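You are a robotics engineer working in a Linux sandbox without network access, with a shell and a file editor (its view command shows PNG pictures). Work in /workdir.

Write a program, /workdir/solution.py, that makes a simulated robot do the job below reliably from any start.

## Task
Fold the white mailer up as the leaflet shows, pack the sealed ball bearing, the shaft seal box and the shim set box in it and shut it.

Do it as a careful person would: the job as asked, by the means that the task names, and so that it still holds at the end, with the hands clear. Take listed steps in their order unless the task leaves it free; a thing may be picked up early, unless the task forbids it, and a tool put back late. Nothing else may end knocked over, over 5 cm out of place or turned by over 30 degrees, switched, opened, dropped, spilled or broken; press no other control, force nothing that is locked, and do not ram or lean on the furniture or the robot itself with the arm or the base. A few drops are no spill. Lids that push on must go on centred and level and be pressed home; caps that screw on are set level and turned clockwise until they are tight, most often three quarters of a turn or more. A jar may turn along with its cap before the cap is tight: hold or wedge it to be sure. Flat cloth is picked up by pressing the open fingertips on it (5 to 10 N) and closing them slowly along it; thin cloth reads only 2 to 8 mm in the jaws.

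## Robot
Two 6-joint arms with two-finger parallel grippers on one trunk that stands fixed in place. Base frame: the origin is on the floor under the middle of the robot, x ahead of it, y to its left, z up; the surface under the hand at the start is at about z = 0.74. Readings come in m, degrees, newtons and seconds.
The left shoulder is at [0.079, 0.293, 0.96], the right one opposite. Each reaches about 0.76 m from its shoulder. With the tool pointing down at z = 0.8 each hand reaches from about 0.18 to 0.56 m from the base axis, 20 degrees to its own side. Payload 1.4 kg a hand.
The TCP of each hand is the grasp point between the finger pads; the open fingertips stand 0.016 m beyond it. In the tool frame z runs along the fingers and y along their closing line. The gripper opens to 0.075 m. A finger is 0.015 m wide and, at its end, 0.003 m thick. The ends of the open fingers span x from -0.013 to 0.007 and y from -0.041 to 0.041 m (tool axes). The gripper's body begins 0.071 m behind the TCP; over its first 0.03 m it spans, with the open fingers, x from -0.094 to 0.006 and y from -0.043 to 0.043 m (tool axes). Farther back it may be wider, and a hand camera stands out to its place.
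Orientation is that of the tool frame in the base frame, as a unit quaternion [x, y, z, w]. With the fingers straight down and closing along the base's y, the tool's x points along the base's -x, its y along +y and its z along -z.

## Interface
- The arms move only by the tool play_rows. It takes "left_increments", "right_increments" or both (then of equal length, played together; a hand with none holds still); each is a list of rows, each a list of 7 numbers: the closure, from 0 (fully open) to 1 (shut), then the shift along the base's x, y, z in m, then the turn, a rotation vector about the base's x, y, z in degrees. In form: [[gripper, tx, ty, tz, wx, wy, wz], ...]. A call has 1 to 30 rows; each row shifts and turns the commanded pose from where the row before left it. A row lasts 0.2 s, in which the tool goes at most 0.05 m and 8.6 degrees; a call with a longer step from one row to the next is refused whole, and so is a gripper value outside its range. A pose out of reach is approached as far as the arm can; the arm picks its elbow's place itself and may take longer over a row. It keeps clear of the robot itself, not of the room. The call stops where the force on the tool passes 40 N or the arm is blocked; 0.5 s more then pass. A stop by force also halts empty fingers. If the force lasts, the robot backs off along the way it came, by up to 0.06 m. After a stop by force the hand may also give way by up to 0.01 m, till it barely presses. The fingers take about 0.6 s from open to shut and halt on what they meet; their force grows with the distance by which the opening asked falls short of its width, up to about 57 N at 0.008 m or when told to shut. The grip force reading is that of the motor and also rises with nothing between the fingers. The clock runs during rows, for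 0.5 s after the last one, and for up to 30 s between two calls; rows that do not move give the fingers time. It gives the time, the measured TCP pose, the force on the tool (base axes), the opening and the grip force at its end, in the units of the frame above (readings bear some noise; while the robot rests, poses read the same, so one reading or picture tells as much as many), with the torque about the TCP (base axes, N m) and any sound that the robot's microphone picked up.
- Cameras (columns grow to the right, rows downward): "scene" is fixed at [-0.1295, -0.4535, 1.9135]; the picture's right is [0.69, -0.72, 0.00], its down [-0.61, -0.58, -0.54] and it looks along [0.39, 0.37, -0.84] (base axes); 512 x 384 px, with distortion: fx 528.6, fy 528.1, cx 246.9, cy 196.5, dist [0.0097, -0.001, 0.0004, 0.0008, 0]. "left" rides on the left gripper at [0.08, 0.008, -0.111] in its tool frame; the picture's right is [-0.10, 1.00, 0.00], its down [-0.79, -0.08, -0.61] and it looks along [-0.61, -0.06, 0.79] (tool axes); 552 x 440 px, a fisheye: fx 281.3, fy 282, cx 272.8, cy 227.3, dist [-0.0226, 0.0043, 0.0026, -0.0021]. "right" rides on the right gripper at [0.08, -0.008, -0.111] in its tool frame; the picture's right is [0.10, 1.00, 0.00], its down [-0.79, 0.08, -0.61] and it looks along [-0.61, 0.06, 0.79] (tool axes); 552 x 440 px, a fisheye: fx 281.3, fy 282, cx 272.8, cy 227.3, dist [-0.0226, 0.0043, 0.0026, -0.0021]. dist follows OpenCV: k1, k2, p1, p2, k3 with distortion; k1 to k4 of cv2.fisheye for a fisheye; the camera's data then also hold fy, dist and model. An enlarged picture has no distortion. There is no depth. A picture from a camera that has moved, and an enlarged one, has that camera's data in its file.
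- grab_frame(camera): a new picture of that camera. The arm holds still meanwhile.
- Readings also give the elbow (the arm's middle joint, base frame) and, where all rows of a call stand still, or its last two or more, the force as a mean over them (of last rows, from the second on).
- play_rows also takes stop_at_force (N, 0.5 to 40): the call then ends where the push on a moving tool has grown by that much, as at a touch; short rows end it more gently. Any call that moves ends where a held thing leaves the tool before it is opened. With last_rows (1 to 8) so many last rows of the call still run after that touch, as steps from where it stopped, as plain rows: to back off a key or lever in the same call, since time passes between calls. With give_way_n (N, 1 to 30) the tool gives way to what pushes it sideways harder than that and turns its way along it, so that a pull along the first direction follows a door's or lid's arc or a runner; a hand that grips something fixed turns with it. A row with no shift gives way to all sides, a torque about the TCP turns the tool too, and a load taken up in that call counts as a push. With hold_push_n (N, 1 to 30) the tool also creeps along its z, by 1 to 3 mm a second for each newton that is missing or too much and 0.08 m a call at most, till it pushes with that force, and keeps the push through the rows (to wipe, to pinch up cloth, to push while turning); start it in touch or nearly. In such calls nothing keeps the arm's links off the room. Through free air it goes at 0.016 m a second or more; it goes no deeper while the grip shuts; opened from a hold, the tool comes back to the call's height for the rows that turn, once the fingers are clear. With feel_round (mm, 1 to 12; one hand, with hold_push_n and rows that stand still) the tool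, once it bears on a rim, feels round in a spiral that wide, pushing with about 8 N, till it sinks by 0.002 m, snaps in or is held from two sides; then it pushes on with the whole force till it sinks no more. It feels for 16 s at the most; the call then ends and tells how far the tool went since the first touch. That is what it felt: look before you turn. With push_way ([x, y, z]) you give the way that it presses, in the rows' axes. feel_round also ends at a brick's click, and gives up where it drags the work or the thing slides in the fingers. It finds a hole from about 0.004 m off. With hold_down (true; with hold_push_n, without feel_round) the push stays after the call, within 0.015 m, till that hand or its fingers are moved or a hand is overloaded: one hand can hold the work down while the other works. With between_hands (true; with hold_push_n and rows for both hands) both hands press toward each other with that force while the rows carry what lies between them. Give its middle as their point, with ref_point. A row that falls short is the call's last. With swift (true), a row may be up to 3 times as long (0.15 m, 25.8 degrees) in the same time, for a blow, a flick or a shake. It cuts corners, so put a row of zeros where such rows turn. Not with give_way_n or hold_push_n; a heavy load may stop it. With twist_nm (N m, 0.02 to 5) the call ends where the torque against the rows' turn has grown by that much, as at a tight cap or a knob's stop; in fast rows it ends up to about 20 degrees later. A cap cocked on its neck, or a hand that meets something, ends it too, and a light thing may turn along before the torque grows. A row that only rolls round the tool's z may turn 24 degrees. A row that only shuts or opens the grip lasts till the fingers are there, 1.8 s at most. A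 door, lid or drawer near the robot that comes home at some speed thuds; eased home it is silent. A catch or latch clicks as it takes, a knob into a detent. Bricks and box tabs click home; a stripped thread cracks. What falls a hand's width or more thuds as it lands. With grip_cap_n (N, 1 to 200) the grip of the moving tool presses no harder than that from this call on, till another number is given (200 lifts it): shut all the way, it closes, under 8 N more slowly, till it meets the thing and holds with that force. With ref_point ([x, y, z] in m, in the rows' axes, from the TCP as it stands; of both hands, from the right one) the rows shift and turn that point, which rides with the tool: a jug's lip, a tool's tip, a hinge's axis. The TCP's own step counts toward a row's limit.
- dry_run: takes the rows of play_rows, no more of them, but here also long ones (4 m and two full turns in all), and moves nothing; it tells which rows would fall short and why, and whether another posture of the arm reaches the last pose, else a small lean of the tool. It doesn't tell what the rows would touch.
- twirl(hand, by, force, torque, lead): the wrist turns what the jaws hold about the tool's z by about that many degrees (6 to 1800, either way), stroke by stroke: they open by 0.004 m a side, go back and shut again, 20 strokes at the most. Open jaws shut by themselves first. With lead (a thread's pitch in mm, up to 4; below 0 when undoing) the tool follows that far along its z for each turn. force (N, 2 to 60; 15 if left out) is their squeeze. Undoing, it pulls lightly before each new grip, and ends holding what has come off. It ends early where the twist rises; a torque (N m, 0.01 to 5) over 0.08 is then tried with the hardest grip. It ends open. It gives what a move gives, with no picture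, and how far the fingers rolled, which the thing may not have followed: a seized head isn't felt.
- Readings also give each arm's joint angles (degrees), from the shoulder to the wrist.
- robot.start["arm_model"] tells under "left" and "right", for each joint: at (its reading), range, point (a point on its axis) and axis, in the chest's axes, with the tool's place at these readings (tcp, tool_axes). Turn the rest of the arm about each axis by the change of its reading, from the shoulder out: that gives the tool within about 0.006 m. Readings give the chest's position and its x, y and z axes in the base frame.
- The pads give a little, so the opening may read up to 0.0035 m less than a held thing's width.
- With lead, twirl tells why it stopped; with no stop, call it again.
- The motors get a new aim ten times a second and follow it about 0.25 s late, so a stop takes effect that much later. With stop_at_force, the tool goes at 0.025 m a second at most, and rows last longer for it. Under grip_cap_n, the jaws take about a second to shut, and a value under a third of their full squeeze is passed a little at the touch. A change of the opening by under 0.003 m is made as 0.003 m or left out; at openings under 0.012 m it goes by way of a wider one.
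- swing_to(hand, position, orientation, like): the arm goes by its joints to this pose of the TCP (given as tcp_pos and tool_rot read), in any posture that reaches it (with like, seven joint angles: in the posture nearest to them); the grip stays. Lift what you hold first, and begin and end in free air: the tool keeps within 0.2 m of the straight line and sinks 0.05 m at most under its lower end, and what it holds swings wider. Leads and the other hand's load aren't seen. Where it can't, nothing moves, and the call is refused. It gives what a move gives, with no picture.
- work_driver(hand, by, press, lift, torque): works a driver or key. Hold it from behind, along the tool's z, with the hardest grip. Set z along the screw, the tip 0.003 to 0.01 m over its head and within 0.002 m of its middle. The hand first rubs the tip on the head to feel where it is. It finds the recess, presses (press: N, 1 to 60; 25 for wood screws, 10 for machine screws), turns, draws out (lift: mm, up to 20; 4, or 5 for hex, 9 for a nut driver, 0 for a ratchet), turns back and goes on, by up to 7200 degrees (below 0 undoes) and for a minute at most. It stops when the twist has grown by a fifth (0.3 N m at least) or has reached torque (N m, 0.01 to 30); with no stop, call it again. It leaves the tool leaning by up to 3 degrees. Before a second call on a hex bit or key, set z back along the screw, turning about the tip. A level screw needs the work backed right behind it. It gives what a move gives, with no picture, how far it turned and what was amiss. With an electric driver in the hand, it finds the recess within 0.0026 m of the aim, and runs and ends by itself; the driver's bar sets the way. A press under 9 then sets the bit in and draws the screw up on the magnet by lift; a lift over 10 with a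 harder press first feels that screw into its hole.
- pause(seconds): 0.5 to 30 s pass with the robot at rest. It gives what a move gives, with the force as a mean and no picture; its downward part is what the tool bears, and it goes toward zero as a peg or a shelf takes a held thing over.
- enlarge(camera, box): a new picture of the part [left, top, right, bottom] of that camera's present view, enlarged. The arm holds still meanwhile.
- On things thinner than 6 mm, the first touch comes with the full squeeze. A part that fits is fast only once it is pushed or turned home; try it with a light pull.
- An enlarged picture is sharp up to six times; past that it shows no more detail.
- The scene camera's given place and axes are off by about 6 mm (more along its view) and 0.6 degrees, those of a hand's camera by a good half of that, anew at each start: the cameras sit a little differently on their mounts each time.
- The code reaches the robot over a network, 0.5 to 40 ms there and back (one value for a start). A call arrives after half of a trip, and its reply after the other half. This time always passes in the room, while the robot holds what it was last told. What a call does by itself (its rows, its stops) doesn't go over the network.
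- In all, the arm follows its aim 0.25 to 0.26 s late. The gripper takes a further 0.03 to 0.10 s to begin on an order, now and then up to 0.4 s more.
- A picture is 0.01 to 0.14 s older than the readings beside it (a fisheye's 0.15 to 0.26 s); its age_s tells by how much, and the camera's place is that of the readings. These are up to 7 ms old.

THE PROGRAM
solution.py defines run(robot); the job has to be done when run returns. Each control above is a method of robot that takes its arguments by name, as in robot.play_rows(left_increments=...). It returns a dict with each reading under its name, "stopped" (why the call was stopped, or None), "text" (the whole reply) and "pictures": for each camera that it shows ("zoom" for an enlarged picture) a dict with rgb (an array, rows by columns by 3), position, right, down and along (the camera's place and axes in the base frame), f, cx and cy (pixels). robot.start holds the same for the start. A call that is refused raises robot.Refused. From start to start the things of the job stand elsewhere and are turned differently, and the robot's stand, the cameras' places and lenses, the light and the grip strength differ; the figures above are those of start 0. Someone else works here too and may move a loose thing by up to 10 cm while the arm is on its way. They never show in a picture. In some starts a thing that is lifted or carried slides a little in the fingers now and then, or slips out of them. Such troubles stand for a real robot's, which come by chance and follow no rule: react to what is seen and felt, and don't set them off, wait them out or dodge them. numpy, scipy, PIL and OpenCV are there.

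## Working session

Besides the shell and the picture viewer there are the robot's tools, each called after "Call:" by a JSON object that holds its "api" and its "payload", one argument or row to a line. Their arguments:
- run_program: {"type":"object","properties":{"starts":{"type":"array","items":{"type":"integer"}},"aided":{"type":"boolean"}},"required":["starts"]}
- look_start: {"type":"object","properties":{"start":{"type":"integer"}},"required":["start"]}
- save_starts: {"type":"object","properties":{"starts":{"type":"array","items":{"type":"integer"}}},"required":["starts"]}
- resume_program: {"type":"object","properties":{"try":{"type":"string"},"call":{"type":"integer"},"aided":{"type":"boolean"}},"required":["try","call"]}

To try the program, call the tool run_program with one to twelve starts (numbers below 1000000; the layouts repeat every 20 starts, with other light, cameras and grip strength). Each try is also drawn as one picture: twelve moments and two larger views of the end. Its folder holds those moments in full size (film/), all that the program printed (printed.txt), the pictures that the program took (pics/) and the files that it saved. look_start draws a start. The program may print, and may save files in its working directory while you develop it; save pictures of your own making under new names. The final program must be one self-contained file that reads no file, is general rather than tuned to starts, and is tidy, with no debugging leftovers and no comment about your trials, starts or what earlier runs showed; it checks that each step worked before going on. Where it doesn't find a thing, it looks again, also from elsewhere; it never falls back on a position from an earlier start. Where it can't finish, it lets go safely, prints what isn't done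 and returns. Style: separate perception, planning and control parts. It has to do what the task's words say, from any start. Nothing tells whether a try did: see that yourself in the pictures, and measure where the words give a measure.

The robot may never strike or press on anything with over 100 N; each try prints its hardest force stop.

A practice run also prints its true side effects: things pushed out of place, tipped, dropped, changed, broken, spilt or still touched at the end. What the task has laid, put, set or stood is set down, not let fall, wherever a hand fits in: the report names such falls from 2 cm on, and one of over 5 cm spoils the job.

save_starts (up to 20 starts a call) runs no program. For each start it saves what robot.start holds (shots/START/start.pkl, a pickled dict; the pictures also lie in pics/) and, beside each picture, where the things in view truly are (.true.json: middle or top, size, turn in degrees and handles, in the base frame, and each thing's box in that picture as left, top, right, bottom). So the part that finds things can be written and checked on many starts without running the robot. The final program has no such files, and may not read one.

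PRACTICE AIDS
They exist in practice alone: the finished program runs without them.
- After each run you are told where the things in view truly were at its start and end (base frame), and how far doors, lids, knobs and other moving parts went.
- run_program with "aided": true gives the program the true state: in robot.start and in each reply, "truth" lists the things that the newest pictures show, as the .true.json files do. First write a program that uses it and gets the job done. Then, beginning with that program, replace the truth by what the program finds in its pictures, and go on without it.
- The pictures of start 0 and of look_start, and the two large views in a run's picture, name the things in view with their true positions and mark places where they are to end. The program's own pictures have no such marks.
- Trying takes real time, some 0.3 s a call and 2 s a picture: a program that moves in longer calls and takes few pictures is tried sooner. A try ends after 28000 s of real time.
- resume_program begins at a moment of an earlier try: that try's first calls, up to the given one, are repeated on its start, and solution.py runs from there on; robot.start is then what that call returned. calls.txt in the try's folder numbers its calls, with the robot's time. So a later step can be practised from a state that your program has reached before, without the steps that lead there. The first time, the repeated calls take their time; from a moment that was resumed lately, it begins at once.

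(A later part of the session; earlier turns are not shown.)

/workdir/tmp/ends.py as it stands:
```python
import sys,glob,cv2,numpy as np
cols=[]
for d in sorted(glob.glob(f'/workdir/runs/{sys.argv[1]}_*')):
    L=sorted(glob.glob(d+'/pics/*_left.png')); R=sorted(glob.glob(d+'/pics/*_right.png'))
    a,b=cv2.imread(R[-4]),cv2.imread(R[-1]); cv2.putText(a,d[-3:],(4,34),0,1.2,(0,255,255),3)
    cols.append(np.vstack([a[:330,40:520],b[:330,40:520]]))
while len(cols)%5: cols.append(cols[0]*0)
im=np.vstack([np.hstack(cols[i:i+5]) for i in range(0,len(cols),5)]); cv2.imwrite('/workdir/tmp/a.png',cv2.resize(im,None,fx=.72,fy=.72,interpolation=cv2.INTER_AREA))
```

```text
truly, parts that move: white mailer left back ear turns from 90 (shut) to 0 (open) degrees: 0 at the start, -23.9 to 150 on the way, 89.6 at the end; white mailer left wall top turns from 90 (shut) to 0 (open) degrees: 0 at the start, -0.2 to 96.8 on the way, 93.1 at the end; white mailer left outer wall turns from 90 (shut) to 0 (open) degrees: 0 at the start, -2.7 to 90.1 on the way, 89.6 at the end; white mailer left inner wall turns from 90 (shut) to 0 (open) degrees: 0 at the start, 0 to 109.5 on the way, 86.3 at the end; white mailer left lid wing turns from 90 (shut) to 0 (open) degrees: 0 at the start, 0 to 145.4 on the way, 89 at the end; white mailer left front ear turns from 90 (shut) to 0 (open) degrees: -0 at the start, -36.1 to 152.3 on the way, 89.5 at the end; white mailer back wall turns from 90 (shut) to 0 (open) degrees: -0 at the start, -0 to 145.1 on the way, 91.2 at the end; white mailer right inner wall turns from 90 (shut) to 0 (open) degrees: 0 at the start, -0.7 to 107.1 on the way, 87.2 at the end
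The mailer is packed and shut.

start 157: the program ran to its end; ended at 1143 s after 583 calls; force stops 0; side effects: none; picture: runs/088_start157/film.png
truly, at the start (base frame, m): white mailer middle [0.304, 0.096, 0.741], turned -89.0 degrees; sealed ball bearing middle [0.619, 0.347, 0.75], turned -119.0 degrees; white mailer inside top [0.308, 0.096, 0.743], turned -89.0 degrees; shaft seal box middle [0.558, -0.166, 0.749], turned 44.0 degrees; shim set box middle [0.392, -0.217, 0.748], turned 107.0 degrees; white mailer right inner wall middle [0.307, -0.103, 0.741], turned to 0.0 degrees (shut 90.0, open 0.0); white mailer right wall top middle [0.306, -0.069, 0.741], turned to 0.0 degrees (shut 90.0, open 0.0); white mailer left outer wall middle [0.302, 0.226, 0.741], turned to 0.0 degrees (shut 90.0, open 0.0); white mailer left back ear middle [0.393, 0.22, 0.741], turned to 0.0 degrees (shut 90.0, open 0.0); white mailer left wall top middle [0.301, 0.261, 0.741], turned to 0.0 degrees (shut 90.0, open 0.0); white mailer right outer wall middle [0.306, -0.034, 0.741], turned to 0.0 degrees (shut 90.0, open 0.0); white mailer left inner wall middle [0.3, 0.295, 0.741], turned to 0.0 degrees (shut 90.0, open 0.0); white mailer right back ear middle [0.397, -0.025, 0.741], turned to 0.0 degrees (shut 90.0, open 0.0); white mailer right front ear middle [0.214, -0.028, 0.741], turned to -0.0 degrees (shut 90.0, open 0.0); white mailer left front ear middle [0.21, 0.217, 0.741], turned to -0.0 degrees (shut 90.0, open 0.0); white mailer back wall middle [0.397, 0.098, 0.741], turned to -0.0 degrees (shut 90.0, open 0.0)
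truly, at the end (base frame, m): head bolt middle [0.345, 0.52, 0.769], turned 90.0 degrees; head bolt middle [0.295, 0.52, 0.769], turned 90.0 degrees; head bolt middle [0.395, 0.52, 0.769], turned 90.0 degrees; white mailer right wall top middle [0.357, -0.1, 0.804], turned to 90.6 degrees (shut 90.0, open 0.0); white mailer left wall top middle [0.372, 0.09, 0.804], turned to 93.7 degrees (shut 90.0, open 0.0); white mailer right outer wall middle [0.357, -0.103, 0.773], turned to 89.6 degrees (shut 90.0, open 0.0); white mailer right lid wing middle [0.358, -0.092, 0.779], turned to 89.1 degrees (shut 90.0, open 0.0); white mailer right inner wall middle [0.357, -0.096, 0.773], turned to 88.7 degrees (shut 90.0, open 0.0); white mailer left outer wall middle [0.372, 0.093, 0.773], turned to 89.6 degrees (shut 90.0, open 0.0); white mailer left lid wing middle [0.372, 0.082, 0.779], turned to 89.0 degrees (shut 90.0, open 0.0); white mailer left inner wall middle [0.372, 0.086, 0.773], turned to 85.7 degrees (shut 90.0, open 0.0); twin-port head middle [0.32, 0.65, 0.762], turned -90.0 degrees; white mailer lid middle [0.365, -0.005, 0.802], turned to 91.0 degrees (shut 90.0, open 0.0); white mailer front wall middle [0.303, 0.0, 0.773], turned to 89.2 degrees (shut 90.0, open 0.0); white mailer back wall middle [0.425, -0.01, 0.773], turned to 91.2 degrees (shut 90.0, open 0.0); valve plate middle [0.475, 0.65, 0.749], turned -90.0 degrees
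truly, parts that move: white mailer right inner wall turns from 90 (shut) to 0 (open) degrees: 0 at the start, -0.2 to 108.2 on the way, 88.7 at the end; white mailer right wall top turns from 90 (shut) to 0 (open) degrees: 0 at the start, -0.3 to 98.7 on the way, 90.6 at the end; white mailer left outer wall turns from 90 (shut) to 0 (open) degrees: 0 at the start, -0.7 to 90.5 on the way, 89.6 at the end; white mailer left back ear turns from 90 (shut) to 0 (open) degrees: 0 at the start, -27.9 to 153.3 on the way, 89.6 at the end; white mailer left wall top turns from 90 (shut) to 0 (open) degrees: 0 at the start, -0.2 to 98.6 on the way, 93.7 at the end; white mailer right outer wall turns from 90 (shut) to 0 (open) degrees: 0 at the start, -2.9 to 90.4 on the way, 89.6 at the end; white mailer left inner wall turns from 90 (shut) to 0 (open) degrees: 0 at the start, 0 to 107.7 on the way, 85.7 at the end; white mailer right back ear turns from 90 (shut) to 0 (open) degrees: 0 at the start, -27.9 to 148.6 on the way, 89.6 at the end
The mailer is packed and shut.
```

```bash
cd /workdir && python3 tmp/ends.py 088; cmp solution.py solution_088.py && echo same; grep -nE "^(import|from) " solution.py; grep -nEi "open\(|pickle|truth|debug|TODO|start [0-9]|earlier run|trial|/workdir" solution.py; grep -n "print(" solution.py; python3 -m pyflakes solution.py 2>&1 | head
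```

```text
same
7:import copy
8:import re
9:from collections import namedtuple
10:from functools import partial
12:import cv2
13:import numpy as np
14:from scipy.optimize import least_squares
15:from scipy.spatial.transform import Rotation
2070:        print("The mailer is packed and shut.")
2072:        print(f"Stopped, as {trouble}. Not done: " + ", ".join(name for name, _ in steps) + ".")
python3.13: No module named pyflakes
```

View /workdir/tmp/a.png

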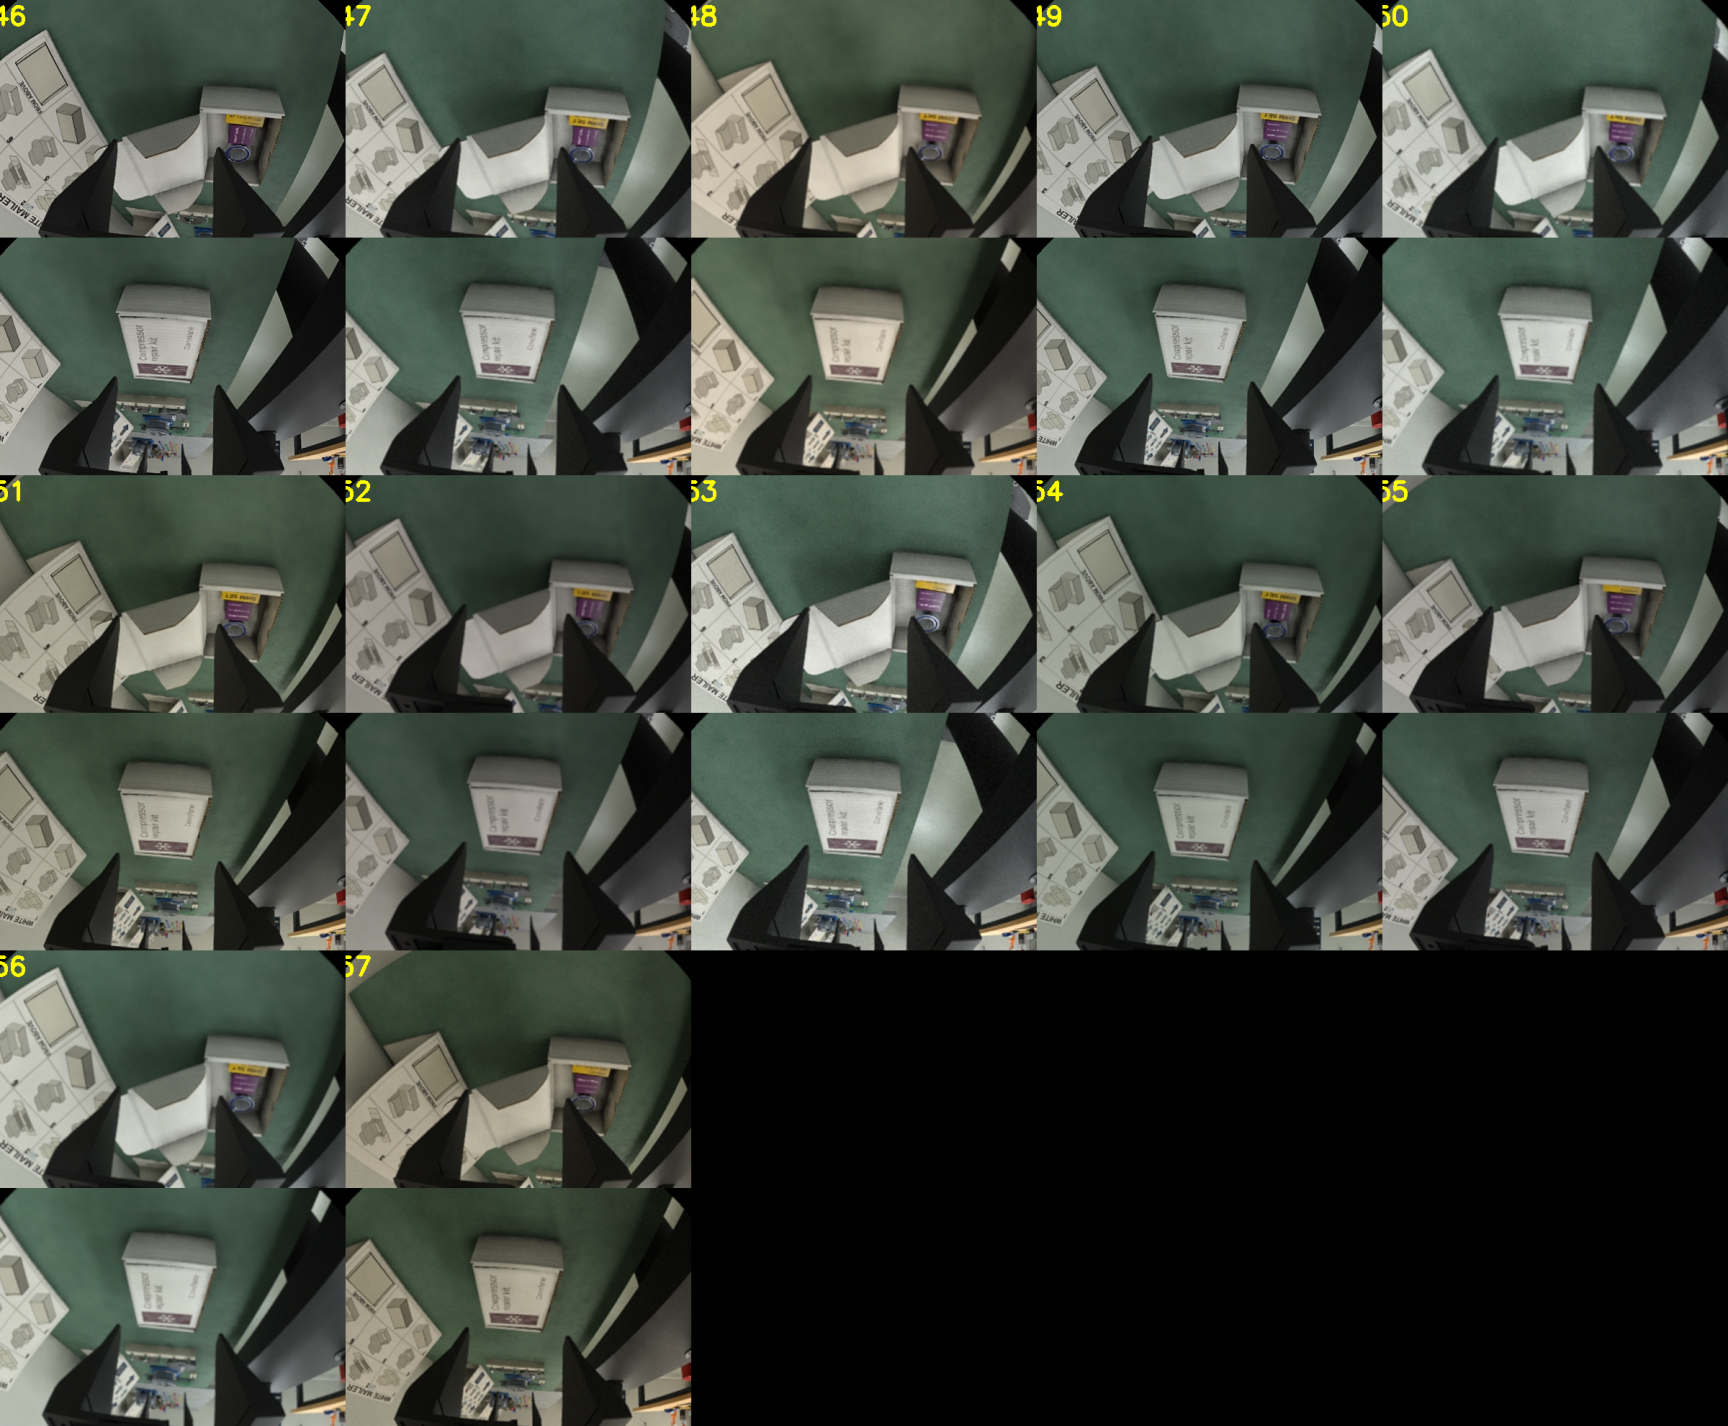

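View /workdir/runs/088_start157/film.png

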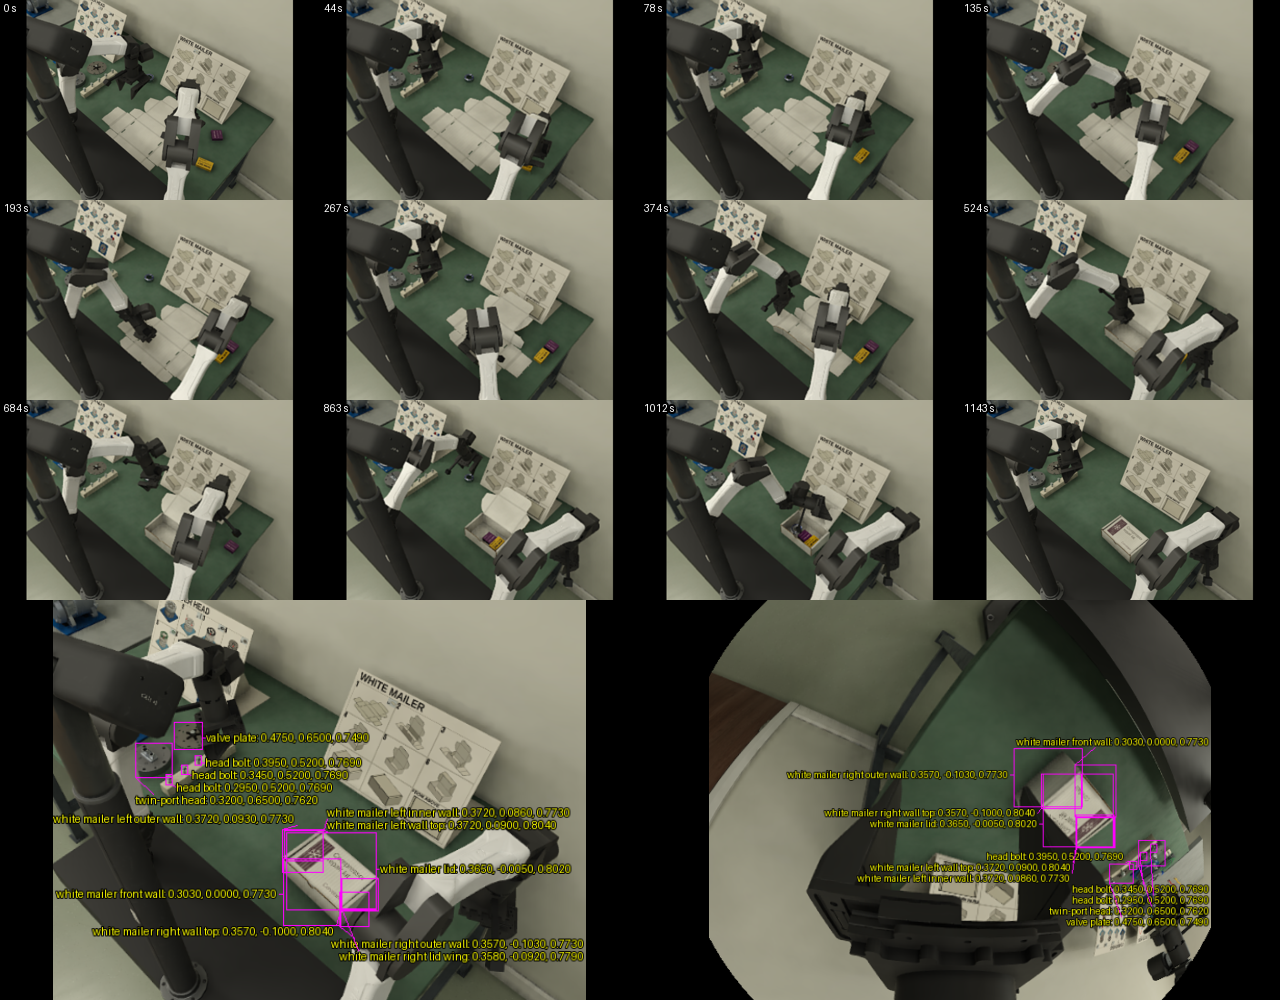

